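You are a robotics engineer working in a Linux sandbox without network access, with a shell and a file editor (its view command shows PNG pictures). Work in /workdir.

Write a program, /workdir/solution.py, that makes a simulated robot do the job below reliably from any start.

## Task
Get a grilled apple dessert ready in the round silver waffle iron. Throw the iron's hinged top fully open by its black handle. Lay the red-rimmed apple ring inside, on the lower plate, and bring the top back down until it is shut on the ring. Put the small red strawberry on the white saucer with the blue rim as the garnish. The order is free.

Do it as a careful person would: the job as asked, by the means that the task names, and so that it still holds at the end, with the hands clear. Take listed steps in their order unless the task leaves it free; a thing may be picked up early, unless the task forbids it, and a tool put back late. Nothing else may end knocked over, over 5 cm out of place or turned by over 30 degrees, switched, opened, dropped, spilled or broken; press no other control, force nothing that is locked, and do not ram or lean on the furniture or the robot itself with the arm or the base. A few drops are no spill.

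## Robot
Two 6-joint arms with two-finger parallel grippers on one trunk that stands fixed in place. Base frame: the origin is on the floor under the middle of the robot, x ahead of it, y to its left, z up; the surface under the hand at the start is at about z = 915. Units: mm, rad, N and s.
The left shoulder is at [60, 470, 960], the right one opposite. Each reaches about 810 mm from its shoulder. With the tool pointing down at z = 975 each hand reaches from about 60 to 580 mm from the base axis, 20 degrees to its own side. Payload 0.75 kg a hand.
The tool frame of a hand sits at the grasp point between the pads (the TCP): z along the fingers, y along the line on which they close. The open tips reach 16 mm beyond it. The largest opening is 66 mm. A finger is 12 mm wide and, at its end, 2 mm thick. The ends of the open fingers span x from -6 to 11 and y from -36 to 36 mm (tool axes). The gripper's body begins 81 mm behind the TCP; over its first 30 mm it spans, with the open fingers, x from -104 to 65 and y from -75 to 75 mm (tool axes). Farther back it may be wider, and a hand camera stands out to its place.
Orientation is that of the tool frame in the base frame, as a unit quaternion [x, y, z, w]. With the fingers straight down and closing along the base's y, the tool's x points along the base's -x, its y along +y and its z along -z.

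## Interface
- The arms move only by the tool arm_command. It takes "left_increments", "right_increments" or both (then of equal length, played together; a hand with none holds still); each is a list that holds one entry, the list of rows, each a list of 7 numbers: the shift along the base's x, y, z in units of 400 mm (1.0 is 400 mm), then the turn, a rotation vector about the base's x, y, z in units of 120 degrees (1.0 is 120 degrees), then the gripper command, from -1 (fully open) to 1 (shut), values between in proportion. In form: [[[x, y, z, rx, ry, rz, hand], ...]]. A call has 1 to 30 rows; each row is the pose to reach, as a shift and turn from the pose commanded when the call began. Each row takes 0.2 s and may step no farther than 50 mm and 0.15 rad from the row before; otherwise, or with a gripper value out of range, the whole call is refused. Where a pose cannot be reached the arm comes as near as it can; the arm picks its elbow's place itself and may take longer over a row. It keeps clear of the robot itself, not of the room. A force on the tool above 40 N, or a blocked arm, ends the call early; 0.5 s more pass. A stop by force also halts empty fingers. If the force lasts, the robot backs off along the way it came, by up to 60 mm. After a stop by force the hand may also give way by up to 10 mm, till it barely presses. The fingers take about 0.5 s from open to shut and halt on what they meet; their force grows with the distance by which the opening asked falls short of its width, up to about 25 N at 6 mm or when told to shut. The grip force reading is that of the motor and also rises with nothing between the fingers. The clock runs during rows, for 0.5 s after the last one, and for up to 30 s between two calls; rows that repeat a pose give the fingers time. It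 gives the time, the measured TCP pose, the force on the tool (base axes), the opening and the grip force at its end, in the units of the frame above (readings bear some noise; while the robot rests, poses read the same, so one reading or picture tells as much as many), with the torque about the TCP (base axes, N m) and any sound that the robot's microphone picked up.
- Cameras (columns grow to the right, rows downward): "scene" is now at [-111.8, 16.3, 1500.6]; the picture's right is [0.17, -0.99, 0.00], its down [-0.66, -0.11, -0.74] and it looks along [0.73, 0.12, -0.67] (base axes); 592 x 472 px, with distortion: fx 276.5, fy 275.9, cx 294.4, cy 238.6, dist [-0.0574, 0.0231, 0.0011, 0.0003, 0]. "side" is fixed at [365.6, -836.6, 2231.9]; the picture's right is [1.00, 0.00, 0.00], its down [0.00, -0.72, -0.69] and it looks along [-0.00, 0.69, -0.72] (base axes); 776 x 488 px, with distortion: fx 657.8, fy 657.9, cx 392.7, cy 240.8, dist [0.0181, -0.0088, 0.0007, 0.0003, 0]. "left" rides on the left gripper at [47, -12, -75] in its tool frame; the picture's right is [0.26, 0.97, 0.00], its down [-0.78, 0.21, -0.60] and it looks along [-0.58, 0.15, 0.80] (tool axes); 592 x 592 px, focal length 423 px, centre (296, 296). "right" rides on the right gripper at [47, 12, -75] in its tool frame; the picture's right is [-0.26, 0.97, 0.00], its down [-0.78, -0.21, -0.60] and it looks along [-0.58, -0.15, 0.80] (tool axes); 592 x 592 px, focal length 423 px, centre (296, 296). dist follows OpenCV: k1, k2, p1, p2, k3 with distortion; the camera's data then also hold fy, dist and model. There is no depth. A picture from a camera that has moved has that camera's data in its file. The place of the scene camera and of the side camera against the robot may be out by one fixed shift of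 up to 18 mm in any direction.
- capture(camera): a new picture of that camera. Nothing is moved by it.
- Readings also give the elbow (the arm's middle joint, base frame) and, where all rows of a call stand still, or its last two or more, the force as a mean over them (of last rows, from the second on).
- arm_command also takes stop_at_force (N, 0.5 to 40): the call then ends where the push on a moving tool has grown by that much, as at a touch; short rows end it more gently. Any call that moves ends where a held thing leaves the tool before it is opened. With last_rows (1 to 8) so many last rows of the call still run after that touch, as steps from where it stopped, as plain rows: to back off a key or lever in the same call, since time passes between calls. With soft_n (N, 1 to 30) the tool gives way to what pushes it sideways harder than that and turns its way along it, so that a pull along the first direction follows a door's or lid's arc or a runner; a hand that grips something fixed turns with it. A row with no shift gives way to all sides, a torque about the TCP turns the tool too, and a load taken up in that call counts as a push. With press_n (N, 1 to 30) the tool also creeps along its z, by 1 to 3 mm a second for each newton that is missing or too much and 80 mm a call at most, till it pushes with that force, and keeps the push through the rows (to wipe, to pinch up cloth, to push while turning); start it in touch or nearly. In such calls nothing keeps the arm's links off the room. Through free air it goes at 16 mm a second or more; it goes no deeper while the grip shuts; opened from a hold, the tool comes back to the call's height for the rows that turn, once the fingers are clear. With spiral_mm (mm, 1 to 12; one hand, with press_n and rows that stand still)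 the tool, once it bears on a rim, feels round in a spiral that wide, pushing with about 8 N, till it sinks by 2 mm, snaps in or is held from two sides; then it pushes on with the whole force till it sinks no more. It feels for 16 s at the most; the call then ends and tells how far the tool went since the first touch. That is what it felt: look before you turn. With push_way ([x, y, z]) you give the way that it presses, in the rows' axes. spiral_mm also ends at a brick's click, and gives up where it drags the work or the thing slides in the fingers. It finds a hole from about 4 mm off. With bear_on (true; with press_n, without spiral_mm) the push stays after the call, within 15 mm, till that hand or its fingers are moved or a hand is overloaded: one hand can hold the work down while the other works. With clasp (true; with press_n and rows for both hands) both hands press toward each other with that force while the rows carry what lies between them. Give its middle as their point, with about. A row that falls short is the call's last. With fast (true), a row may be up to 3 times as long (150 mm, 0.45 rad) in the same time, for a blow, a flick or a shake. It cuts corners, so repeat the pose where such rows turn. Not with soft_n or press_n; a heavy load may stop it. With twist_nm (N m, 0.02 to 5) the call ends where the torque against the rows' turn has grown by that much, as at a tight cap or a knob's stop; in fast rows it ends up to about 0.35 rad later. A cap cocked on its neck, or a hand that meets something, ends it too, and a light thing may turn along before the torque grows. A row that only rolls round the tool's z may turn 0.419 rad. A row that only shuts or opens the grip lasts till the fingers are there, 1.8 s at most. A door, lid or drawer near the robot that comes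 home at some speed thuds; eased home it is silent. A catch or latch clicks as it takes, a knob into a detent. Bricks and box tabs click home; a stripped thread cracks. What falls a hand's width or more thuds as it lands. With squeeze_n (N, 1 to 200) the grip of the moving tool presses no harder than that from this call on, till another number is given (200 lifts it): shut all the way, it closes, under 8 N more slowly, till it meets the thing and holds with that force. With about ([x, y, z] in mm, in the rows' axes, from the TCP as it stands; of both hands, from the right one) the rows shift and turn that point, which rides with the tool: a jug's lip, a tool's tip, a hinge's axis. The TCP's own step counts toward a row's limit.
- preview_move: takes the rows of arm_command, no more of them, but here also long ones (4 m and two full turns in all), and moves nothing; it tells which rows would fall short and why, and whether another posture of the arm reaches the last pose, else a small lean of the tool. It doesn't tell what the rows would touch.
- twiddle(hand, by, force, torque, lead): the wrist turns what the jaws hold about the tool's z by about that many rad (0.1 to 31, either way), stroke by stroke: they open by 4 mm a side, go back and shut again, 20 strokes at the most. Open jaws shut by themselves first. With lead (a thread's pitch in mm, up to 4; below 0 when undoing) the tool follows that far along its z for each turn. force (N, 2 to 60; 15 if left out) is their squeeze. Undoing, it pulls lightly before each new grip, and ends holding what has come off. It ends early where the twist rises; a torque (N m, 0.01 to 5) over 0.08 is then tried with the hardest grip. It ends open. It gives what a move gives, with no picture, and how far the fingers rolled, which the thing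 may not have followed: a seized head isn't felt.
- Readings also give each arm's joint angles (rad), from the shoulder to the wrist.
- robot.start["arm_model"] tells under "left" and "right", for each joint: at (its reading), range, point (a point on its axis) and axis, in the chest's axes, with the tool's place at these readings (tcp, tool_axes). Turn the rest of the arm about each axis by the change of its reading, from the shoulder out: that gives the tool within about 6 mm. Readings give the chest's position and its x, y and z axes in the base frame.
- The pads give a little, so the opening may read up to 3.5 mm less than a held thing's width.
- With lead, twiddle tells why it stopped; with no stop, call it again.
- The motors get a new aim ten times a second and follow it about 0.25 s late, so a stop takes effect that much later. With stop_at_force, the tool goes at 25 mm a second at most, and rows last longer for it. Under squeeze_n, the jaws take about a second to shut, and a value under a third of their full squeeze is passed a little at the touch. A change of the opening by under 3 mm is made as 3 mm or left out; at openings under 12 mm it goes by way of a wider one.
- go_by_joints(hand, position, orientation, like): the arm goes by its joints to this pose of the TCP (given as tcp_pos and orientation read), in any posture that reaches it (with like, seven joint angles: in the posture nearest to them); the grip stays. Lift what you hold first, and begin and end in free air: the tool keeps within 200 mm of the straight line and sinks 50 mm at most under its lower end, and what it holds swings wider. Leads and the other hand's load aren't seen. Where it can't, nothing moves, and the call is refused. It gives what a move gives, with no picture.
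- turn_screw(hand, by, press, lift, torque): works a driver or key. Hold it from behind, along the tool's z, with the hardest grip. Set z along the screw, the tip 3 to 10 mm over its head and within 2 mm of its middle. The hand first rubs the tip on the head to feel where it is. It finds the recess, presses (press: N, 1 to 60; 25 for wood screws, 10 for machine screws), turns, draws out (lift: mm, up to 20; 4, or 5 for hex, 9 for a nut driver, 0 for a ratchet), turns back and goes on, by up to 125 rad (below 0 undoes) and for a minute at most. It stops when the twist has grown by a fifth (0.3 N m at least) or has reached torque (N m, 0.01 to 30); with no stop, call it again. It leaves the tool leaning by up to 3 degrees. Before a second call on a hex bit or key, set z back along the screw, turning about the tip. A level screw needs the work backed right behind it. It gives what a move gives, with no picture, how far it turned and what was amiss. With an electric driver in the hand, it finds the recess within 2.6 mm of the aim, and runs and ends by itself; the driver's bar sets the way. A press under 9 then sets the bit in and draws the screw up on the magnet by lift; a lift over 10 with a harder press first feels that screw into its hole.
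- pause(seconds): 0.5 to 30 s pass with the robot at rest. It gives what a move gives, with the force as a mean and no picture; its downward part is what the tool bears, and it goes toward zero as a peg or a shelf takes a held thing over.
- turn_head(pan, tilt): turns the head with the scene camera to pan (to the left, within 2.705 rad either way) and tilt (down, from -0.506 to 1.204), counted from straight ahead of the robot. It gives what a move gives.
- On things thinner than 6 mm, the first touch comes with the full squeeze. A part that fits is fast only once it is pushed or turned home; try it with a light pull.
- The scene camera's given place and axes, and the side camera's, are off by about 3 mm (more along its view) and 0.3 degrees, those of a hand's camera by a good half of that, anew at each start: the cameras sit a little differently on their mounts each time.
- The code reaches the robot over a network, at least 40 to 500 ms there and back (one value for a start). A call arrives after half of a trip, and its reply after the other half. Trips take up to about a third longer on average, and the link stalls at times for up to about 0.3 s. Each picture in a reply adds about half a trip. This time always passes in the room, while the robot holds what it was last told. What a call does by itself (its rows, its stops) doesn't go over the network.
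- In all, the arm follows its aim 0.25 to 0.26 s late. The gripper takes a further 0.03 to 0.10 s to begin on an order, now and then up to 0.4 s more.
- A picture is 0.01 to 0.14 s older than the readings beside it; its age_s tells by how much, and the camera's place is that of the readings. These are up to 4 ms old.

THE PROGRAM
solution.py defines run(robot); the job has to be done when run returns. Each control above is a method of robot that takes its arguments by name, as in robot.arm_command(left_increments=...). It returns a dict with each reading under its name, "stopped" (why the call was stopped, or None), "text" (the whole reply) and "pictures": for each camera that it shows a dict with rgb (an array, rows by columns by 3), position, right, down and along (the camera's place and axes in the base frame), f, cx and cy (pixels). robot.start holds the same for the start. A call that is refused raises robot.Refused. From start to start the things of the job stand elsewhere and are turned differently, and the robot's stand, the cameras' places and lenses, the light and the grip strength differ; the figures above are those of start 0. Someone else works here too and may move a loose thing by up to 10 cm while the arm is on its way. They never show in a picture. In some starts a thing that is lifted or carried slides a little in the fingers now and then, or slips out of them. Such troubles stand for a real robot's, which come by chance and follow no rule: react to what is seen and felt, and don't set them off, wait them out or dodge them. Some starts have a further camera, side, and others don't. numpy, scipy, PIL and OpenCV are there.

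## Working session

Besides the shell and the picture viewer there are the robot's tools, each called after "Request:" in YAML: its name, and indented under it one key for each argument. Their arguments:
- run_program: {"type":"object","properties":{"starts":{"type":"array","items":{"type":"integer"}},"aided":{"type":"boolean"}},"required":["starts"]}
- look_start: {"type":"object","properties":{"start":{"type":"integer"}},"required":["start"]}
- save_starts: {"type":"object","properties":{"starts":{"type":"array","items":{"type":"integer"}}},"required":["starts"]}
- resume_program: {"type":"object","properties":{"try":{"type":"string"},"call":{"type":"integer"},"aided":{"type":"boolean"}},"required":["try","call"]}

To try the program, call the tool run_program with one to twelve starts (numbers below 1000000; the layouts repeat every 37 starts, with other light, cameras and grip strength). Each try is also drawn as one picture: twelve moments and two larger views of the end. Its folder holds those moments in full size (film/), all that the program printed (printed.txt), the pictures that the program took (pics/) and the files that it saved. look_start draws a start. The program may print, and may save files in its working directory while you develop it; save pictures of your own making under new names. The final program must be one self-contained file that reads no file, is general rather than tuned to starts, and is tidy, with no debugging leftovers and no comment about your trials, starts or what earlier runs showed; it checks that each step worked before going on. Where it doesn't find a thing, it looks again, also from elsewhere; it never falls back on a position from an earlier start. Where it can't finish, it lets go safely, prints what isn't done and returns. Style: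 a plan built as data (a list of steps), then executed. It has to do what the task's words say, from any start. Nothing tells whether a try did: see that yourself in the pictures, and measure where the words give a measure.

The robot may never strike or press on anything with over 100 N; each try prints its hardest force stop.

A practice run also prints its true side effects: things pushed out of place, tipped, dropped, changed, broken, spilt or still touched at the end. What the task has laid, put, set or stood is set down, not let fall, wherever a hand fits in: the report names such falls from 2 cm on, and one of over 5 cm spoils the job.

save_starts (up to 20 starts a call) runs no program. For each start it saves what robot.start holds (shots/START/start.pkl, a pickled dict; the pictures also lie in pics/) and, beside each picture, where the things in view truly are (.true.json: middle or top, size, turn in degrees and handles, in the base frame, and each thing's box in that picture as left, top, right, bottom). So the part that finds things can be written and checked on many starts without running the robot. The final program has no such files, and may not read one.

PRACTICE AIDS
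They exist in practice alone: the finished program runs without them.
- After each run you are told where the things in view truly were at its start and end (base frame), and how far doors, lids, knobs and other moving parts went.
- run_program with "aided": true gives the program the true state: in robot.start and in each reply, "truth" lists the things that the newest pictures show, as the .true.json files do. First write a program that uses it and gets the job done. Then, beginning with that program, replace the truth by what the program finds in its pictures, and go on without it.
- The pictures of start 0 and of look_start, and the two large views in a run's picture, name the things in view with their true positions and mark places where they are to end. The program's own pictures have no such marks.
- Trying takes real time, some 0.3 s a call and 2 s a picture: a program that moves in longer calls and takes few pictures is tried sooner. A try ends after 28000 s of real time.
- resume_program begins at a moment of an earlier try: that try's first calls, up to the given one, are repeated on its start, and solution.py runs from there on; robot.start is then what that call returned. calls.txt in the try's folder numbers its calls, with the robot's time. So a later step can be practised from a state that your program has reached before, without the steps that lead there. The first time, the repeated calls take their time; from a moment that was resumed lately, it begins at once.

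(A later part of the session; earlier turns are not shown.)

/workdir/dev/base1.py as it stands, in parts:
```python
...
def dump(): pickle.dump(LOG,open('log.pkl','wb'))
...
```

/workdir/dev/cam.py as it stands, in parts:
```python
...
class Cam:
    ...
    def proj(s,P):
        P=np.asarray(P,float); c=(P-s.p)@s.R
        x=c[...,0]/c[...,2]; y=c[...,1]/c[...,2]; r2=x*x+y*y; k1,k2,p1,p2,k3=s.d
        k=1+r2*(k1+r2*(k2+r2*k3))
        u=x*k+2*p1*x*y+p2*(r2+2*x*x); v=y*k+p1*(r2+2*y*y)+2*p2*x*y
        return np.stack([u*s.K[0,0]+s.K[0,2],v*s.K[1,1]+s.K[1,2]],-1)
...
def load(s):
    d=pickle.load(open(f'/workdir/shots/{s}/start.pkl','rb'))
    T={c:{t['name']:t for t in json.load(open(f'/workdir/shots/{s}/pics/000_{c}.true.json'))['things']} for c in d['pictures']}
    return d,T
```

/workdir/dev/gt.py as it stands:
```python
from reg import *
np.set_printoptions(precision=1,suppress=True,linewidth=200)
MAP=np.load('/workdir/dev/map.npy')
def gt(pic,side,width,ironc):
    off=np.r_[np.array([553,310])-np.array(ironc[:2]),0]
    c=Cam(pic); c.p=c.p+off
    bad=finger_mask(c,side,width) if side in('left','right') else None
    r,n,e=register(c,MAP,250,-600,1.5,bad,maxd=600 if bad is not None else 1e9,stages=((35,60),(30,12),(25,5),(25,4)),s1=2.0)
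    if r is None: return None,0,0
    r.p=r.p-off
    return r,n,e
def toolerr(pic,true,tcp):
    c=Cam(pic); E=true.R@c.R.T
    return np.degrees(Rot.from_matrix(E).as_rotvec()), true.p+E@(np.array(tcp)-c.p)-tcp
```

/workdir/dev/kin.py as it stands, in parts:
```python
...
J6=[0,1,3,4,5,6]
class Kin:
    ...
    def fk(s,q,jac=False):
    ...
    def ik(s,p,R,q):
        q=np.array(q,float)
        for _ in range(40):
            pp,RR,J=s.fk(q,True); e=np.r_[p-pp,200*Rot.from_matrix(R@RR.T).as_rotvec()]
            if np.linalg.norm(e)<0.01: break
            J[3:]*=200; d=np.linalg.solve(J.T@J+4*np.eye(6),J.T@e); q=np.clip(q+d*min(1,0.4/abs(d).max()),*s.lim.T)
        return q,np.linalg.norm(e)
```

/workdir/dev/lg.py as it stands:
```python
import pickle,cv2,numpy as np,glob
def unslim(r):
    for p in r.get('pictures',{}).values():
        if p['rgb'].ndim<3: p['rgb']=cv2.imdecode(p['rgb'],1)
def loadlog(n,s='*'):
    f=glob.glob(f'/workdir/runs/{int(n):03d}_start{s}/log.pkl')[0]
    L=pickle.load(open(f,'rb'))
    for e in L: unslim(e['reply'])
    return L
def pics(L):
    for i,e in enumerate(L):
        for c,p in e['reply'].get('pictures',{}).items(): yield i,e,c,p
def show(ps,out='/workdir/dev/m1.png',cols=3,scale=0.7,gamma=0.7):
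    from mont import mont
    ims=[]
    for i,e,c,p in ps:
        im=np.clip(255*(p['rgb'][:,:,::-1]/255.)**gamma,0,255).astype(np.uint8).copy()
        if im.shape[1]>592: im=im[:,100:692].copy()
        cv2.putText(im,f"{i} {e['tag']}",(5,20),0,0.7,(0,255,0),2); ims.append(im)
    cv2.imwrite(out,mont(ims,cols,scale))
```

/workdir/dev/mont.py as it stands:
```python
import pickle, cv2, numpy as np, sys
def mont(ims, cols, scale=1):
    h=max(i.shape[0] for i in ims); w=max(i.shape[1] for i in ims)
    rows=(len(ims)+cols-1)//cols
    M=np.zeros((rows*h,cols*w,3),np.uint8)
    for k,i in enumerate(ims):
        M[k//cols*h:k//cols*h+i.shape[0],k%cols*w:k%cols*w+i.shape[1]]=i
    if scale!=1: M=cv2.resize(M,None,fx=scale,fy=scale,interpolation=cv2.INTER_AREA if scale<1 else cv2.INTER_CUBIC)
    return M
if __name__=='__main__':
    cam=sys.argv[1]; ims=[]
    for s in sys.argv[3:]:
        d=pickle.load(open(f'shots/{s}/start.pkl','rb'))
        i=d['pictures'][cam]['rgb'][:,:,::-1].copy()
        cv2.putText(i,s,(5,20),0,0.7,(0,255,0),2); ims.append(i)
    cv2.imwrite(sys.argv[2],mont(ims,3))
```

```bash
cd /workdir/dev; cat > a10.py <<'E'
from lg import *
from kin import *
np.set_printoptions(precision=1,suppress=True,linewidth=200)
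def levers(q):
    a=q[1]+0.196; b=a+q[2]-0.195   # angles from vertical
    return a,b
rows=[]
for s in (4,13):
    L=loadlog(6,s)
    for sd in ('left','right'):
        K=Kin(L[0]['reply'],sd); E=[e for e in L if e.get('side')==sd and 'poses' in e]
        p0,R0=K.fk(K.q0); Rn=np.diag([-1.,1,-1]); dR=Rn.T@R0; dp=p0-[300,470 if sd=='left' else -470,1160]
        qp=K.q0.copy(); S=np.zeros(6); b=np.array([4,20,14,3,7,5])/1000
        for e in E:
            for p,R in e['poses']:
                qc,_=K.ik(p+dp,R@dR,qp); S=np.clip(S+(qc-qp)/b,-1,1); qp=qc
            q=np.array(e['reply'][sd+'_joint angles'])[J6]
            pp,RR,J=K.fk(q,True); a,bb=levers(q)
            # gravity levers: tool's, forearm's, upper arm's
            z=RR[:,2]; t=-np.cross(J[3:].T,z)[:,2]
            rows.append((s,sd,e['tag'],(q-qc)*1000,S.copy(),np.sin(a),np.sin(bb),t,-J[2]))
for key in [None,(4,'left'),(4,'right'),(13,'left'),(13,'right')]:
  R_=[r for r in rows if (key is None or r[:2]==key) and r[2]!='big']
  o=[]
  for j in range(6):
    y=np.array([r[3][j] for r in R_]); S=np.array([r[4][j] for r in R_]); lev=np.array([r[8][j] for r in R_])/500
    A=np.c_[np.ones_like(y),lev,-S,-S*abs(lev)] if j in(1,2,4) else np.c_[np.ones_like(y),-S]
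    x=np.linalg.lstsq(A,y,rcond=None)[0]; o+=[f'j{j}',x,'sd',round((A@x-y).std(),1)]
  print(key,*o)
E
python3 a10.py | sed 's/  */ /g'; cat > a11.py <<'E'
import pickle
from kin import *
np.set_printoptions(precision=1,suppress=True,linewidth=200)
D=pickle.load(open('cal.pkl','rb'))
for key in sorted({(d['s'],d['side']) for d in D}):
    G=[d for d in D if (d['s'],d['side'])==key]
    if len(G)<4: continue
    A=[];y=[]
    for d in G:
        p,R,J=d['K'].fk(d['q'],True); A.append(J[3:]); y.append(np.radians(d['E']))
    x=np.linalg.lstsq(np.vstack(A+[0.02*np.eye(6)]),np.r_[np.concatenate(y),np.zeros(6)],rcond=None)[0]
    print(key,'rot-only offsets',np.degrees(x))
    for d in G:
        p,R,J=d['K'].fk(d['q'],True)
        print('  ',np.array(d['tcp']).round(),d['n'],'E',d['E'],'Etool',R.T@d['E'],'d',d['d'],'dtool',R.T@d['d'],'res',d['E']-np.degrees(J[3:]@x))
E
python3 a11.py | sed 's/  */ /g'
```

```text
None j0 [0.2 3.1] sd 5.0 j1 [-8. 20.7 6.4 12.1] sd 3.9 j2 [2.6 7.9 6.5 5.6] sd 8.2 j3 [5.2 1.7] sd 13.8 j4 [-7.2 10.9 6.3 -2.9] sd 5.4 j5 [-4.8 4.1] sd 14.6
(4, 'left') j0 [-0.6 2.6] sd 6.0 j1 [-5.1 19.7 8.9 10.9] sd 3.8 j2 [ 8. -1.9 7.1 6.3] sd 7.9 j3 [10.8 1.6] sd 17.9 j4 [-8.1 19.2 5.3 -1.4] sd 5.5 j5 [-9.7 3.8] sd 19.6
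(4, 'right') j0 [1.3 3.9] sd 5.0 j1 [-7.4 17.8 7.9 10. ] sd 3.5 j2 [-38.2 70.9 0.5 14.5] sd 6.9 j3 [0.8 2.6] sd 3.3 j4 [ -3.9 -26. 4.9 10.5] sd 4.5 j5 [0.5 4. ] sd 4.8
(13, 'left') j0 [-0.4 3.4] sd 4.5 j1 [-10. 22.1 3.7 13.4] sd 3.7 j2 [2.6 7. 8.3 0.9] sd 7.1 j3 [5.5 2.1] sd 14.5 j4 [-8.9 22.6 7.1 -6. ] sd 5.2 j5 [-6.4 4.5] sd 14.7
(13, 'right') j0 [1.4 2.9] sd 2.7 j1 [-7.9 20. 5.6 13.4] sd 2.8 j2 [-31.7 60.5 3.1 12.4] sd 6.1 j3 [-0.6 2.1] sd 2.1 j4 [ -3.7 -14.2 6.4 -4.2] sd 4.1 j5 [0.9 3.6] sd 3.5
(2, 'left') rot-only offsets [ 1.3 -0. -0. -5.1 1.5 -3.9]
 [ 300. 470. 1158.] 437 E [ 4.9 1.1 -3.8] Etool [-4.9 1.1 3.8] d [ 1.4 3.8 -3.6] dtool [-1.4 3.8 3.6] res [ 0.1 -0.3 -0.2]
 [ 329. 254. 1097.] 432 E [ 4.8 -2. -4.7] Etool [-5.1 1.4 4.6] d [ 8.4 2.5 -4. ] dtool [-5.1 7.2 4. ] res [ 0. -0. -0.1]
 [337. 56. 993.] 202 E [ 4.5 -3.8 -5.5] Etool [-4.8 1.6 6.4] d [ 8.6 -0.6 -5.2] dtool [-4.5 6.8 6. ] res [0.1 0.1 0. ]
 [397. -44. 995.] 88 E [ 5.1 -4.9 -4.7] Etool [-3.8 1.6 7.5] d [ 5.7 -3.4 -5.7] dtool [-2.5 2.9 7.9] res [0.1 0.1 0.1]
 [ 430. -80. 1053.] 177 E [ 5.1 -4.9 -2.4] Etool [-4.2 1.5 5.9] d [ 2.8 -0.1 -8.4] dtool [3.5 2.2 7.9] res [0.1 0. 0. ]
 [ 467. 116. 1021.] 279 E [ 5.4 -2.6 -4.6] Etool [-4.9 1.6 5.4] d [ 5.6 -0.3 -4.8] dtool [-3.6 3.5 5.5] res [0.1 0. 0. ]
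 [ 315. 469. 1059.] 354 E [ 4.9 1.1 -5.4] Etool [-5.1 1.5 5. ] d [ 2. 4.4 -3.1] dtool [-1.8 4.6 3. ] res [ 0.1 -0.3 -0.1]
 [ 334. 330. 1026.] 424 E [ 7.2 -3.1 -4.3] Etool [ 2.6 -1.3 8.4] d [10.4 -3.6 5.1] dtool [ 3.4 -10.6 4.9] res [-0.1 0.2 -0. ]
 [ 482. 329. 1127.] 283 E [ 8.2 -1.4 -3.2] Etool [ 0.9 -2.2 8.6] d [ 7.1 -3.2 0.3] dtool [ 2.9 -4.5 5.8] res [-0.1 0. 0. ]
 [ 462. 326. 1134.] 83 E [ 7.9 -1.2 -3.1] Etool [-1.6 -3. 7.9] d [ 8.6 -0.9 1.3] dtool [-4.4 -5.4 5.3] res [0. 0.1 0.2]
(2, 'right') rot-only offsets [-0.5 0.2 0.2 3.3 0.8 -1.9]
 [ 301. -470. 1158.] 322 E [2.9 1.4 2.4] Etool [-2.9 1.4 -2.4] d [5.8 5. 0.9] dtool [-5.8 5.1 -0.9] res [-0.3 0.1 -0. ]
 [ 330. -253. 1098.] 390 E [2. 3.2 1.8] Etool [-3.5 1.2 -1.9] d [2.5 0.3 1.7] dtool [-2.1 -1.4 -1.7] res [0.2 0.1 0. ]
 [336. -54. 995.] 289 E [0.8 3.3 1.2] Etool [-3.4 1.2 -0.7] d [ 3.1 -2.4 3.3] dtool [-0.3 -3.9 -3.3] res [0.2 0.1 0.1]
 [400. 46. 993.] 128 E [0.1 2.7 1.1] Etool [-2.6 1.4 0.1] d [ 4.8 -3.6 3.3] dtool [-1.3 -6. -3. ] res [-0.1 -0. 0. ]
 [ 428. 82. 1054.] 156 E [0.1 2.4 2.2] Etool [-2.9 1.2 -0.6] d [ 4.8 -4.8 2. ] dtool [-0.1 -6.6 -2.4] res [ 0.1 0. -0.1]
(8, 'left') rot-only offsets [-2.7 0.2 0.2 6.1 0.2 -0. ]
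 [ 300. 470. 1158.] 400 E [-6. 0.5 0.8] Etool [ 6. 0.5 -0.7] d [ 2.2 -9.3 -3.1] dtool [-2.2 -9.3 3.1] res [-0.2 -0. 0. ]
 [ 327. 253. 1096.] 419 E [-4.3 4.2 2. ] Etool [ 6. 0.6 -1.9] d [-3.3 -4.1 -1.2] dtool [ 0. -5.2 1.1] res [0.1 0. 0. ]
 [338. 56. 993.] 265 E [-2.9 5.2 3.1] Etool [ 5.4 0.5 -4. ] d [1.3 0.8 0.4] dtool [-0.1 1.6 -0.4] res [ 0.1 -0.1 -0. ]
 [399. -45. 990.] 90 E [-2.9 5.4 2.6] Etool [ 4.1 0.5 -5.2] d [7.8 4.5 1. ] dtool [-1. 9. -0.7] res [-0. 0.1 -0.2]
 [ 430. -83. 1057.] 205 E [-2.7 4.9 0.6] Etool [ 4.2 0.5 -3.8] d [7.3 4. 2. ] dtool [-1.8 8.3 -1.2] res [-0. -0. 0.2]
(11, 'left') rot-only offsets [ 0.9 -0.1 -0.1 -2.6 -2. -5. ]
 [ 300. 470. 1158.] 419 E [ 2.6 -2.4 -5.1] Etool [-2.6 -2.4 5.1] d [ 1.3 0.1 -1. ] dtool [-1.3 0.1 1. ] res [ 0.2 -0.1 -0.1]
 [ 327. 254. 1097.] 448 E [ 0.5 -3.3 -5.5] Etool [-2.5 -2.2 5.5] d [ 2.3 -6.6 -0.5] dtool [-6. -3.7 0.4] res [-0. 0.1 -0. ]
 [337. 55. 994.] 210 E [-0.1 -3.9 -6. ] Etool [-2.2 -2.2 6.4] d [ -0.5 -10.1 1.2] dtool [-8.2 -6.1 0. ] res [-0. 0.1 0. ]
 [398. -45. 991.] 114 E [ 0.8 -5.3 -5.2] Etool [-1.8 -2.3 6.9] d [ -2.6 -10.2 4. ] dtool [-8.1 -7.8 -0.1] res [-0.1 0. 0. ]
 [ 429. -82. 1054.] 210 E [ 1.1 -5.7 -4. ] Etool [-2. -2.2 6.3] d [ -2.3 -10.2 5.9] dtool [-9.3 -7.6 -0.6] res [ 0.1 -0.1 -0.1]
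 [ 462. 114. 1016.] 278 E [ 1.1 -3.9 -5.6] Etool [-2.5 -2.2 6. ] d [ 0.6 -8.5 1.3] dtool [-6.2 -5.9 -0.3] res [ 0. -0. -0.]
 [ 314. 466. 1057.] 339 E [ 2.3 -2.3 -5.9] Etool [-2.9 -2.1 5.7] d [ 1.9 0.3 -1. ] dtool [-1.9 0.4 0.9] res [ 0.2 -0. -0. ]
 [ 332. 329. 1022.] 422 E [ 3.9 -2.6 -6.3] Etool [2.2 2.3 7.2] d [ -3.5 -12.3 6.5] dtool [12.7 -2.6 -6.1] res [-0.1 0.2 0. ]
 [ 478. 329. 1122.] 288 E [ 5.4 -3.1 -5. ] Etool [2.7 0.8 7.5] d [-2.5 -8.7 7.6] dtool [ 9. -4.8 -6. ] res [0.1 0. 0.1]
(11, 'right') rot-only offsets [ 0.8 0.4 0.4 -2.7 0.7 -2.5]
 [ 301. -470. 1158.] 282 E [-2.5 1.1 2.4] Etool [ 2.6 1.1 -2.4] d [ 6.3 -1.2 -0.3] dtool [-6.3 -1.1 0.2] res [ 0. -0.3 0. ]
 [ 327. -253. 1097.] 448 E [-3. -0.6 2.9] Etool [ 2.8 1.4 -2.9] d [ 6.6 -1. -1.1] dtool [-4.6 -4.9 1. ] res [-0.1 -0.1 -0. ]
 [338. -56. 993.] 306 E [-3.1 -1.8 3.4] Etool [ 2.6 1.6 -3.9] d [ 4.6 -0.5 -2.6] dtool [-1.7 -4.1 2.9] res [-0.2 0. -0. ]
 [400. 47. 991.] 129 E [-3.6 -2.5 2.9] Etool [ 2.1 1.7 -4.5] d [ 2.2 2. -4.3] dtool [-0.4 -0.8 5.1] res [-0.3 0. -0.1]
 [ 429. 84. 1048.] 148 E [-3.5 -2.4 1.8] Etool [ 2.2 1.5 -3.7] d [ 0.6 0. -6.7] dtool [ 3.5 -0.5 5.7] res [-0.1 0.1 0. ]
 [ 462. -118. 1017.] 352 E [-3.2 -1. 3.1] Etool [ 2.5 1.4 -3.6] d [ 4.5 1.4 -2.7] dtool [-3.8 -1.9 3.4] res [0.1 0. 0.1]
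 [ 483. -322. 1043.] 137 E [-3.3 0.3 3.3] Etool [ 2.4 1.5 -3.7] d [ 6.3 1.5 -1.2] dtool [-6.1 -1. 2.2] res [0.1 0. 0. ]
 [ 313. -471. 1053.] 273 E [-2.5 1.2 3.4] Etool [ 2.6 1.4 -3.2] d [ 6.6 -1.6 0.1] dtool [-6.4 -2.2 -0.6] res [ 0. -0.2 0. ]
```

```bash
cd /workdir/dev; cat > a12.py <<'E'
import pickle
from gt import *
from lg import *
from kin import *
from scipy.optimize import least_squares
np.set_printoptions(precision=1,suppress=True,linewidth=200)
D=pickle.load(open('cal.pkl','rb'))
if not any(d['s']==4 for d in D):
    L=loadlog(6,4); ic=[603,360]
    for i,e,c,p in pics(L):
        if c not in('left','right'): continue
        pv=e.get('prev',e['reply'])
        r,k,er=gt(p,c,66,ic)
        if r is None or k<60 or er>0.8: continue
        E,d=toolerr(p,r,pv[c+'_tcp_pos'])
        D.append(dict(s=4,side=c,q=np.array(pv[c+'_joint angles'])[J6],E=E,d=d,n=k,K=Kin(L[0]['reply'],c),tcp=pv[c+'_tcp_pos']))
    pickle.dump(D,open('cal.pkl','wb'))
for key in sorted({(d['s'],d['side']) for d in D}):
    G=[d for d in D if (d['s'],d['side'])==key]
    if len(G)<4: continue
    for name,use in (('joint',[]),('joint+base',[0]),('joint+tool',[1]),('joint+both',[0,1])):
        def f(x):
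            o=[]
            for d in G:
                p,R=d['K'].fk(d['q']); p2,R2=d['K'].fk(d['q']+np.radians(x[:6]))
                if 0 in use: p2=p2+x[6:9]
                if 1 in use: p2=p2+R2@x[9:12]
                o+=[(np.degrees(Rot.from_matrix(R2@R.T).as_rotvec())-d['E'])*5,p2-p-d['d']]
            return np.r_[np.concatenate(o),x[:6]/3,x[6:]/30]
        r=least_squares(f,np.zeros(12)); e=r.fun[:-12].reshape(-1,6)
        print(key,name,r.x,'rot rms',(e[:,:3]/5).std().round(2),'pos rms',np.sqrt((e[:,3:]**2).mean(0)))
E
python3 a12.py | sed 's/  */ /g'
```

```text
(2, 'left') joint [ 1.3 1.5 -1.1 -4.9 0.9 -3.9 0. 0. 0. 0. 0. 0. ] rot rms 0.17 pos rms [2.2 3.3 2.4]
(2, 'left') joint+base [ 1.4 0.3 -0.7 -5. 1.7 -4. 5.4 -5.7 -5.7 0. 0. 0. ] rot rms 0.15 pos rms [1. 1.2 0.8]
(2, 'left') joint+tool [ 1.3 1.1 -0.8 -5. 1. -4. -0. -0. -0. -1.9 -1.8 2.3] rot rms 0.15 pos rms [2.1 2.8 1.9]
(2, 'left') joint+both [ 1.2 0.2 -0.4 -5. 1.5 -4.1 5.1 -5.3 -5.2 -0.8 -1.9 -0.4] rot rms 0.14 pos rms [0.9 0.6 0.6]
(2, 'right') joint [-1.6 0.9 -1.7 3.5 1.9 -2.9 0. 0. 0. 0. 0. 0. ] rot rms 0.27 pos rms [3.2 1.2 3.4]
(2, 'right') joint+base [-0.3 -0.5 -0.2 3.2 2. -1.6 14.2 -2.9 -2.1 0. 0. 0. ] rot rms 0.14 pos rms [0.4 0.9 0.8]
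(2, 'right') joint+tool [-1.2 -0.1 1.3 3.4 0.2 -2.6 0. -0. 0. -7.4 -3.9 -7.9] rot rms 0.16 pos rms [0.8 1.8 0.8]
(2, 'right') joint+both [-0.6 -0.5 -0.2 3.3 2. -1.9 10.4 -3.6 -3.7 -3.8 0.2 -1.4] rot rms 0.13 pos rms [0.4 0.3 0.5]
(4, 'left') joint [ 0.3 -0.1 0.4 -1.2 -0.8 -0.4 0. 0. 0. 0. 0. 0. ] rot rms 0.16 pos rms [1. 1.8 1.1]
(4, 'left') joint+base [ 0.1 -0.1 0.2 -1.2 -0.5 -0.7 -0.7 -2.7 -1.9 0. 0. 0. ] rot rms 0.14 pos rms [0.7 1. 1.1]
(4, 'left') joint+tool [ 0.2 -0. 0. -1.2 -0.5 -0.5 -0. -0. 0. 0.5 -2.4 1.4] rot rms 0.14 pos rms [0.9 1.2 1. ]
(4, 'left') joint+both [ 0.1 -0.1 0.2 -1.2 -0.7 -0.6 0.6 -3.1 -1. 2. -0.8 -0.4] rot rms 0.14 pos rms [0.5 0.8 1. ]
(4, 'right') joint [-0. -0. 0.1 0.9 -1.1 1.7 0. 0. 0. 0. 0. 0. ] rot rms 0.05 pos rms [0.9 1.2 0.4]
(4, 'right') joint+base [ 0. -0.2 1.1 0.9 -2. 1.7 0.7 0. 4.6 0. 0. 0. ] rot rms 0.05 pos rms [0.5 0.8 0.5]
(4, 'right') joint+tool [-0.2 -0. 0.6 0.9 -1.7 1.5 -0. -0. 0. -0.3 1.3 -3. ] rot rms 0.05 pos rms [0.6 0.8 0.3]
(4, 'right') joint+both [-0. -0. 0.1 0.9 -1.1 1.7 2.8 -2.5 0.2 1.3 3.8 -0.3] rot rms 0.05 pos rms [0.1 0.3 0.3]
(8, 'left') joint [-2.5 0.1 0.1 6. 0.2 0.2 0. 0. 0. 0. 0. 0. ] rot rms 0.16 pos rms [1.2 0.8 2.3]
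(8, 'left') joint+base [-2. -0.7 1. 5.9 0.1 0.6 6. -0.3 -0.4 0. 0. 0. ] rot rms 0.15 pos rms [0.4 1.1 0.9]
(8, 'left') joint+tool [-2.4 -0.5 1.3 6. -0.2 0.2 -0. 0. -0. -4.8 0.4 -1.2] rot rms 0.11 pos rms [0.5 0.4 0.5]
(8, 'left') joint+both [-2.5 -0.5 0.6 6. 0.5 0.2 1.5 2.6 -0.9 -4.8 -2.3 1.8] rot rms 0.11 pos rms [0.2 0.2 0.5]
(11, 'left') joint [ 1.5 -0.5 0.6 -2.6 -2.3 -4.4 0. 0. 0. 0. 0. 0. ] rot rms 0.21 pos rms [2.2 2.1 1.1]
(11, 'left') joint+base [ 0.7 -0.2 -0. -2.4 -2.1 -5.1 -5.7 -4.5 -1.6 0. 0. 0. ] rot rms 0.08 pos rms [0.3 1. 0.5]
(11, 'left') joint+tool [ 1.3 -0.6 0.8 -2.6 -2.5 -4.5 0. -0. 0. -0.1 -2.4 -0.1] rot rms 0.18 pos rms [2.4 1.8 0.8]
(11, 'left') joint+both [ 0.6 -0.2 0.1 -2.4 -2.3 -5.2 -6.5 -4.1 -0.8 -1. -1. 0.3] rot rms 0.09 pos rms [0.2 0.3 0.4]
(11, 'right') joint [ 0.8 1.7 -2. -2.7 1.5 -2.5 0. 0. 0. 0. 0. 0. ] rot rms 0.15 pos rms [1.4 2.4 2.2]
(11, 'right') joint+base [ 1.4 0.5 -1.2 -2.8 2.1 -2. 8.7 1.3 -4.4 0. 0. 0. ] rot rms 0.12 pos rms [0.6 0.7 0.6]
(11, 'right') joint+tool [ 0.3 1.1 -0.6 -2.7 0.9 -3. 0. -0. -0. -4.7 4.4 -2.7] rot rms 0.13 pos rms [1. 1.7 0.9]
(11, 'right') joint+both [ 1. 0.6 -1.2 -2.8 2. -2.3 8.6 -0.7 -3.6 -0.7 4.4 0.2] rot rms 0.11 pos rms [0.3 0.3 0.6]
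```

```bash
cd /workdir/dev; cat > a13.py <<'E'
from gt import *
from lg import *
from mont import mont
from kin import *
fs=[]
for s in range(40):
    d,T=load(s); fs.append([d['pictures'][c]['f'] for c in('left','right')]+[d['pictures']['left']['cx'],d['pictures']['left']['cy'],len(d['pictures']['left'].get('dist',[]))])
print(np.min(fs,0),np.max(fs,0))
L=pickle.load(open('../runs/003_start0/log.pkl','rb'))
E=[e for e in L[1:] if e['tag'] in('roll0','h50','shut') and 'prev' in e]
L4=loadlog(4); E=[E[2],E[0],E[1],L4[29]]
ims=[]
for e in E:
    c=Cam(e['reply']['pictures']['left']); pv=e['prev']; w=pv['left_width']
    R=Rot.from_quat(pv['left_orientation']).as_matrix(); p=np.array(pv['left_tcp_pos'])
    print(w,R.T@(c.p-p))
    im=np.clip(255*(c.rgb[:,:,::-1]/255.)**0.5,0,255).astype(np.uint8).copy()
    F=np.array([[-6,0,16],[6,0,16],[6,2,16],[-6,2,16],[-14,0,-45],[14,0,-45],[22,32,-45],[-22,32,-45]],float)
    for sg in(1,-1):
        P=(F+[0,w/2,0])*[1,sg,1]
        uv=c.proj(p+P@R.T)
        for a,b in [(0,1),(1,2),(2,3),(3,0),(0,4),(1,5),(2,6),(3,7),(4,5),(5,6),(6,7),(7,4)]:
            cv2.line(im,tuple(uv[a].round().astype(int)),tuple(uv[b].round().astype(int)),(0,255,0),1)
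    ims.append(im)
cv2.imwrite('m1.png',mont(ims,2,1.0))
E
python3 a13.py
```

```text
[422.7 422.7 296.  296.    0. ] [422.7 422.7 296.  296.    0. ]
65.5 [ 48.2 -12.5 -75.1]
40.2 [ 46.6 -12.9 -74.7]
0.0 [ 47.6 -12.7 -75.1]
38.2 [ 47.4 -11.9 -76. ]
```

View /workdir/dev/m1.png

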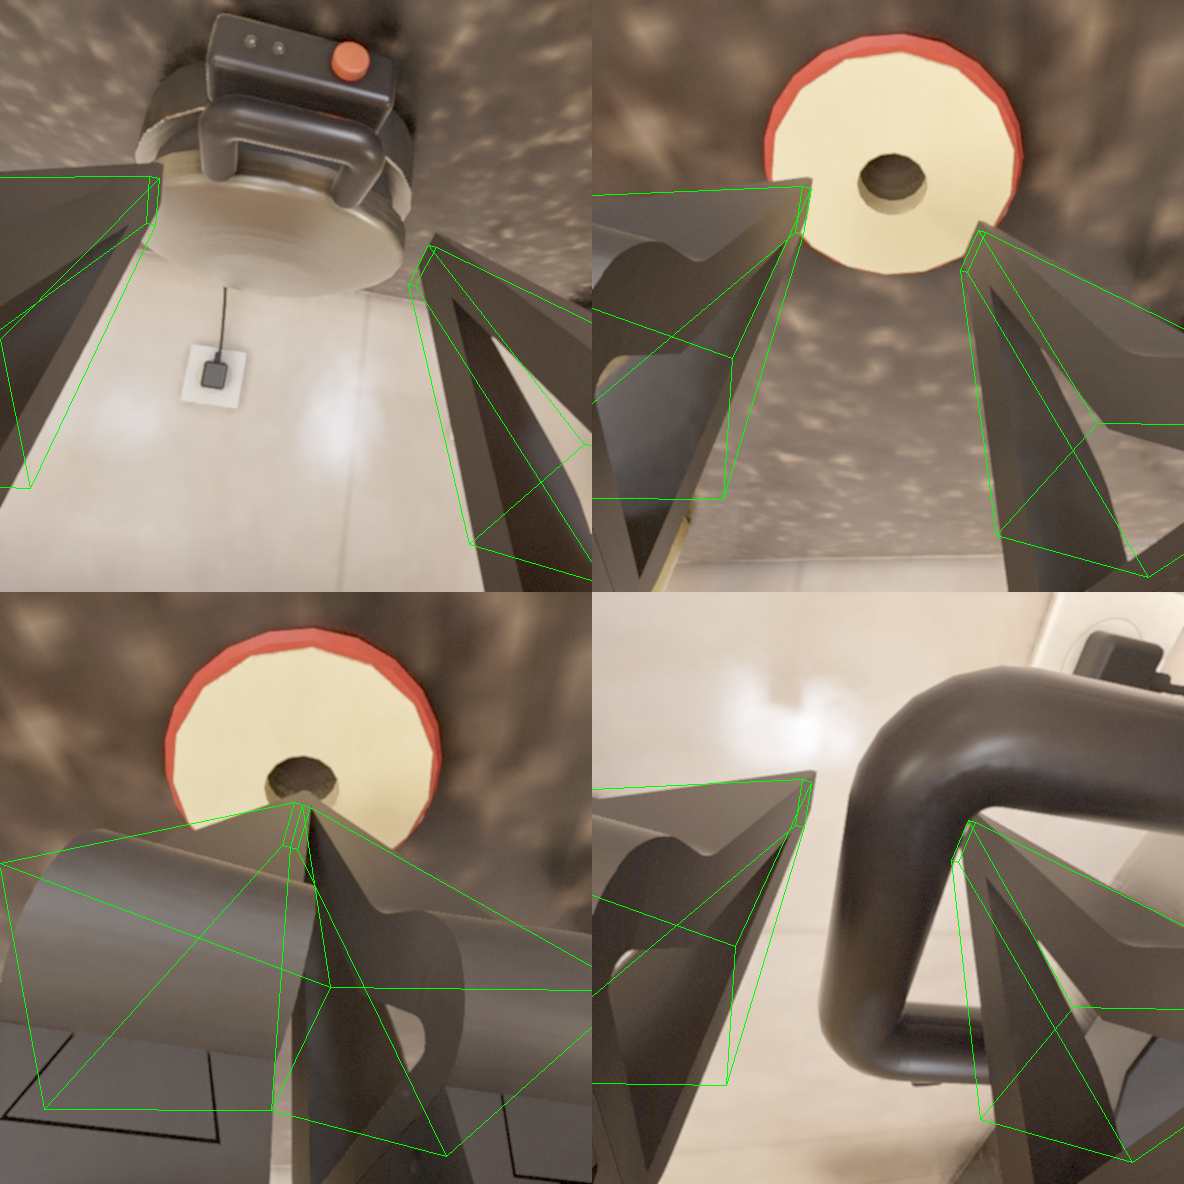

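```bash
cd /workdir/dev; cat > a14.py <<'E'
from cam import *
from kin import *
from mont import mont
from scipy.ndimage import map_coordinates
np.set_printoptions(precision=2,suppress=True,linewidth=200)
for side in('left','right'):
    ps=[];Rs=[];G=[];ws=[]
    for s in range(40):
        d,T=load(s); c=Cam(d['pictures'][side]); K=Kin(d,side); p,R=K.fk(K.q0)
        ps.append(R.T@(c.p-p)); Rs.append(R.T@c.R); ws.append(d[side+'_width'])
    print(side,np.mean(ps,0),np.std(ps,0),np.mean(ws),np.std(ws)); Rm=Rot.from_matrix(Rs).mean(); print(np.array2string(Rm.as_matrix().T,precision=4),np.array2string(Rm.as_quat(),precision=5),np.degrees((Rot.from_matrix(Rs)*Rm.inv()).as_rotvec()).std(0))
ims=[]
for s in (0,3,8,20):
  for side in('left','right'):
    d,T=load(s); im=d['pictures'][side]['rgb']
    if side=='right': im=im[:,::-1]
    im=np.clip(255*(im[:,:,::-1]/120.)**0.7,0,255).astype(np.uint8)
    ims.append(np.hstack([im[120:330,60:200],im[170:380,400:540]]))
cv2.imwrite('m1.png',mont(ims,4,1.3))
E
python3 a14.py
```

```text
left [ 47.19 -12.55 -75.11] [0.28 0.21 0.17] 65.9825 0.07031180555212216
[[ 0.256   0.9667 -0.    ]
 [-0.7756  0.2054 -0.5969]
 [-0.577   0.1528  0.8023]] [ 0.24914  0.19174 -0.57899 -0.75229] [0.05 0.05 0.06]
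right [ 47.23  12.52 -75.73] [0.26 0.29 0.16] 65.9825 0.07031180555212216
[[-0.256   0.9667 -0.0001]
 [-0.7756 -0.2055 -0.5968]
 [-0.577  -0.1527  0.8024]] [ 0.19177  0.24908 -0.7523  -0.57899] [0.05 0.04 0.06]
```

View /workdir/dev/m1.png

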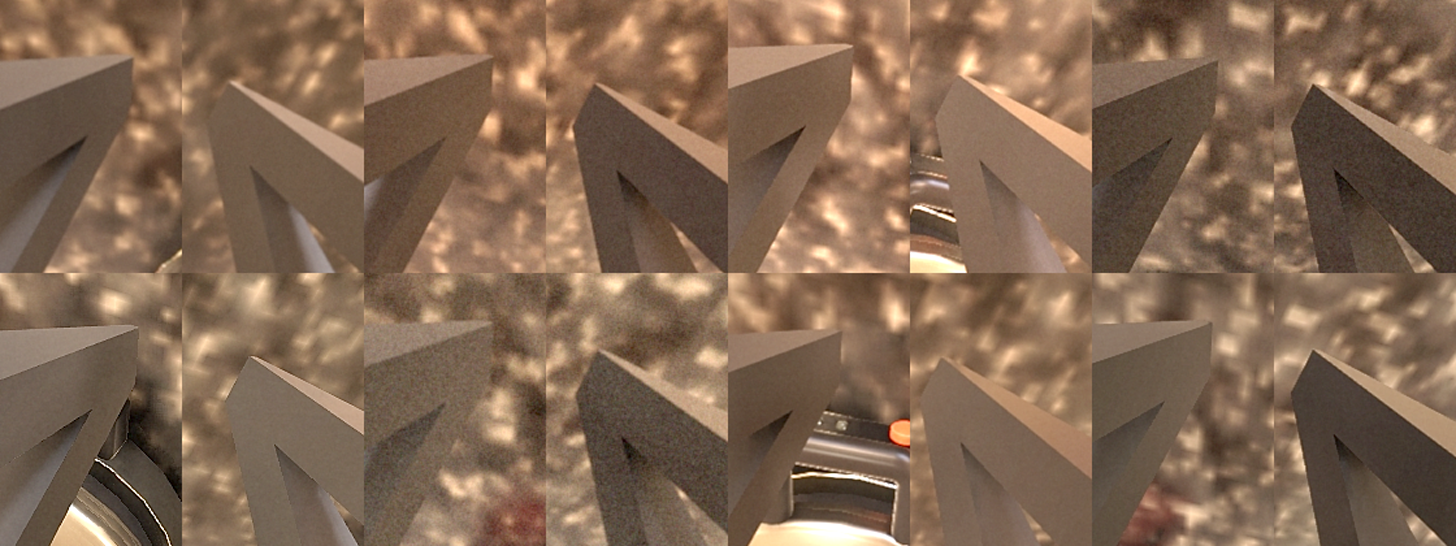

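```bash
cd /workdir/dev; cat > a15.py <<'E'
from cam import *
from scipy.ndimage import map_coordinates
from scipy.optimize import minimize
np.set_printoptions(precision=2,suppress=True,linewidth=200)
RM={'left':Rot.from_quat([0.24914,0.19174,-0.57899,-0.75229]).as_matrix(),'right':Rot.from_quat([0.19174,0.24914,-0.75229,-0.57899]).as_matrix()}
PM={'left':np.array([47.2,-12.5,-75.4]),'right':np.array([47.2,12.5,-75.4])}
D=[]
for s in range(40):
    d,T=load(s)
    for side in('left','right'):
        g=cv2.GaussianBlur(np.log(d['pictures'][side]['rgb'].astype(np.float32).mean(2)+10),(0,0),1.0)
        g2=cv2.GaussianBlur(g,(0,0),2.5)
        h=g-g2
        D.append((side,cv2.Sobel(h,-1,1,0),cv2.Sobel(h,-1,0,1),d[side+'_width']))
def score(dd,O,offs):
    side,gx,gy,w=dd; tot=0
    for sg in(1,-1):
        P=(O+[0,w/2,0])*[1,sg,1]
        for k,n in((0,48),(1,16),(2,48)):
            Q=np.linspace(P[k],P[k+1],n+2)[1:-1]
            c=(Q[None]-PM[side]-offs[:,None])@RM[side]; uv=(c[...,:2]/c[...,2:]*422.7+296).astype(np.float32)
            t=uv[0,-1]-uv[0,0]; t/=np.linalg.norm(t)
            v=cv2.remap(gx*t[1]-gy*t[0],uv[...,0],uv[...,1],cv2.INTER_LINEAR)
            tot=tot+np.sqrt(abs(v.reshape(len(offs),-1,4).mean(2))).sum(1)
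    return tot
def grid(r,n): return np.stack(np.meshgrid(*[np.linspace(-r,r,n)]*3),-1).reshape(-1,3)
def fit(dd,O):
    G=grid(4.5,25)@RM[dd[0]].T; sc=score(dd,O,G); o=G[sc.argmax()]
    G=o+grid(0.5,9); s2=score(dd,O,G); return G[s2.argmax()],s2.max()/np.median(sc)
O=np.array([[-11,12,-4],[-7.5,0.5,17],[4,0.5,17],[10,2,-20.]])
for it in range(4):
    F=[fit(dd,O) for dd in D]; offs=np.array([f[0] for f in F])
    print(it,np.median(offs[::2],0),np.median(offs[1::2],0),offs.std(0),np.percentile([f[1] for f in F],[0,10,50]))
    m=np.median(offs,0)*[1,0,1]; O=O-m; offs=offs-m
    for rep in range(2):
      for i,j in[(0,0),(0,1),(3,1),(3,0),(1,0),(1,1),(2,0),(2,1)]:
        best=None
        for dv in np.arange(-1.5,1.51,0.15) if rep==0 else np.arange(-.3,.31,.1):
            O2=O.copy(); O2[i,j]+=dv; sc=sum(score(dd,O2,o[None])[0] for dd,o in list(zip(D,offs))[::3])
            if best is None or sc>best[0]: best=(sc,O2)
        O=best[1]
    print(O.tolist())
print(offs[:16])
E
time python3 a15.py
```

```text
0 [-4.88 -0.25 -0.18] [-4.74  0.16 -0.3 ] [1.77 1.46 1.5 ] [1.54 1.67 1.91]
[[-6.183257735460125, 12.0, -3.7719345199874637], [-2.683257735460125, 0.39999999999999913, 17.228065480012535], [7.966742264539876, 0.649999999999999, 17.228065480012535], [15.116742264539875, 3.7999999999999985, -19.771934519987465]]
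1 [-0.02  0.32 -1.12] [ 0.08 -0.39 -0.06] [1.58 1.25 1.78] [1.93 2.06 2.26]
[[-6.360636646082439, 11.399999999999999, -3.3482528086519414], [-2.5606366460824392, 0.3999999999999983, 17.651747191348058], [7.789363353917562, 0.6499999999999981, 17.651747191348058], [15.089363353917559, 4.049999999999997, -19.348252808651942]]
2 [-0.06  0.39 -0.83] [-0.01 -0.52  0.17] [1.56 1.28 1.76] [2.09 2.17 2.41]
[[-6.318685034714632, 11.399999999999999, -2.960185087036287], [-2.518685034714633, 0.39999999999999747, 18.039814912963713], [7.831314965285368, 0.6499999999999972, 18.039814912963713], [15.131314965285366, 4.049999999999996, -18.960185087036287]]
3 [-0.    0.38 -0.7 ] [-0.04 -0.48  0.73] [1.55 1.27 1.82] [2.08 2.16 2.39]
[[-6.2964800729421935, 11.399999999999999, -3.1382413290616076], [-2.496480072942194, 0.39999999999999664, 17.861758670938393], [7.853519927057807, 0.6499999999999964, 17.861758670938393], [15.153519927057804, 4.049999999999995, -19.138241329061607]]
[[ 0.14 -0.29 -0.6 ]
 [-0.6  -0.13  2.02]
 [-0.71 -1.39 -1.25]
 [ 0.91 -0.57 -1.86]
 [-1.32  0.62  2.58]
 [-1.71  1.57  0.73]
 [-1.62  0.82  0.1 ]
 [ 1.32 -0.7  -1.96]
 [ 1.22 -0.09 -0.13]
 [ 1.04  2.89  0.19]
 [ 4.39  0.52 -1.07]
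 [-0.86 -0.88  3.2 ]
 [-0.12  0.58  0.7 ]
 [-1.25  2.89 -0.23]
 [-1.6   1.33  0.08]
 [-1.04 -2.7   2.3 ]]
real	1m35.584s
user	1m25.872s
sys	0m7.987s
```

```bash
cd /workdir/dev; sed -i 's/^O=np.array.*/O=np.array([[12.5,10.5,-2],[7.5,0.5,16],[-4.5,0.3,16],[-9,1.0,-16.]])/; s/O=O-m; offs=offs-m/m=m-(m[2]\/-91.4)*np.array([47,0,-91.4]); O=O-m; offs=offs-m/' a15.py; cat >> a15.py <<'E'
from mont import mont
ims=[]
for k in (0,5,16,41,10,33):
    s,side=k//2,D[k][0]; d,T=load(s); im=d['pictures'][side]['rgb']; im=np.clip(255*(im[:,:,::-1]/140.)**0.7,0,255).astype(np.uint8).copy()
    for sg in(1,-1):
        P=(O+[0,33,0])*[1,sg,1]; c=(P-PM[side]-offs[k])@RM[side]; uv=c[:,:2]/c[:,2:]*422.7+296
        for a in range(3):
            for u in np.linspace(uv[a],uv[a+1],10): im[int(round(u[1])):int(round(u[1]))+2,int(round(u[0])):int(round(u[0]))+2]=(0,255,0)
    ims.append(im[120:460])
cv2.imwrite('m1.png',mont(ims,3,0.9))
E
python3 a15.py
```

```text
0 [-0.71  0.91 -0.33] [-0.61 -0.82  0.29] [1.56 1.35 1.75] [1.56 1.76 1.93]
[[13.221886296228373, 9.100000000000001, -2.0], [8.371886296228372, 0.34999999999999926, 16.0], [-3.4781137037716277, 0.29999999999999916, 16.0], [-8.378113703771627, 0.9999999999999991, -16.0]]
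1 [-0.17  0.74 -0.59] [ 0.24 -0.76  0.25] [1.51 1.35 1.71] [1.62 1.84 2.02]
[[13.314052903095849, 9.05, -2.0], [8.464052903095848, 0.3499999999999984, 16.0], [-3.135947096904152, 0.2999999999999983, 16.0], [-8.385947096904152, 0.9999999999999982, -16.0]]
2 [ 0.23  0.87 -0.56] [ 0.32 -0.76  0.28] [1.51 1.35 1.73] [1.65 1.87 2.03]
[[13.195980454610737, 9.05, -2.0], [8.345980454610736, 0.3499999999999976, 16.0], [-3.154019545389263, 0.2999999999999975, 16.0], [-8.504019545389262, 0.9999999999999973, -16.0]]
3 [ 0.07  0.68 -0.56] [ 0.2  -0.76  0.34] [1.46 1.31 1.7 ] [1.65 1.86 2.04]
[[13.232871635320155, 8.950000000000001, -2.0], [8.382871635320154, 0.34999999999999676, 16.0], [-3.0171283646798464, 0.29999999999999666, 16.0], [-8.467128364679844, 0.9999999999999964, -16.0]]
[[ 0.25  0.2  -0.72]
 [-0.35 -0.33  1.25]
 [-0.48 -0.89 -1.  ]
 [ 0.57 -0.87  1.12]
 [-1.28  1.12  3.98]
 [-1.36  0.89  0.33]
 [-1.2   1.37  0.48]
 [ 0.82 -0.99  0.5 ]
 [ 1.12  0.46 -0.15]
 [ 1.15  2.36  0.29]
 [ 3.98  0.67 -1.82]
 [-0.61 -1.33  2.68]
 [ 0.2   1.09  0.37]
 [-1.09  2.26 -0.7 ]
 [-1.25  1.6  -0.62]
 [-0.71 -2.68  0.88]]
```

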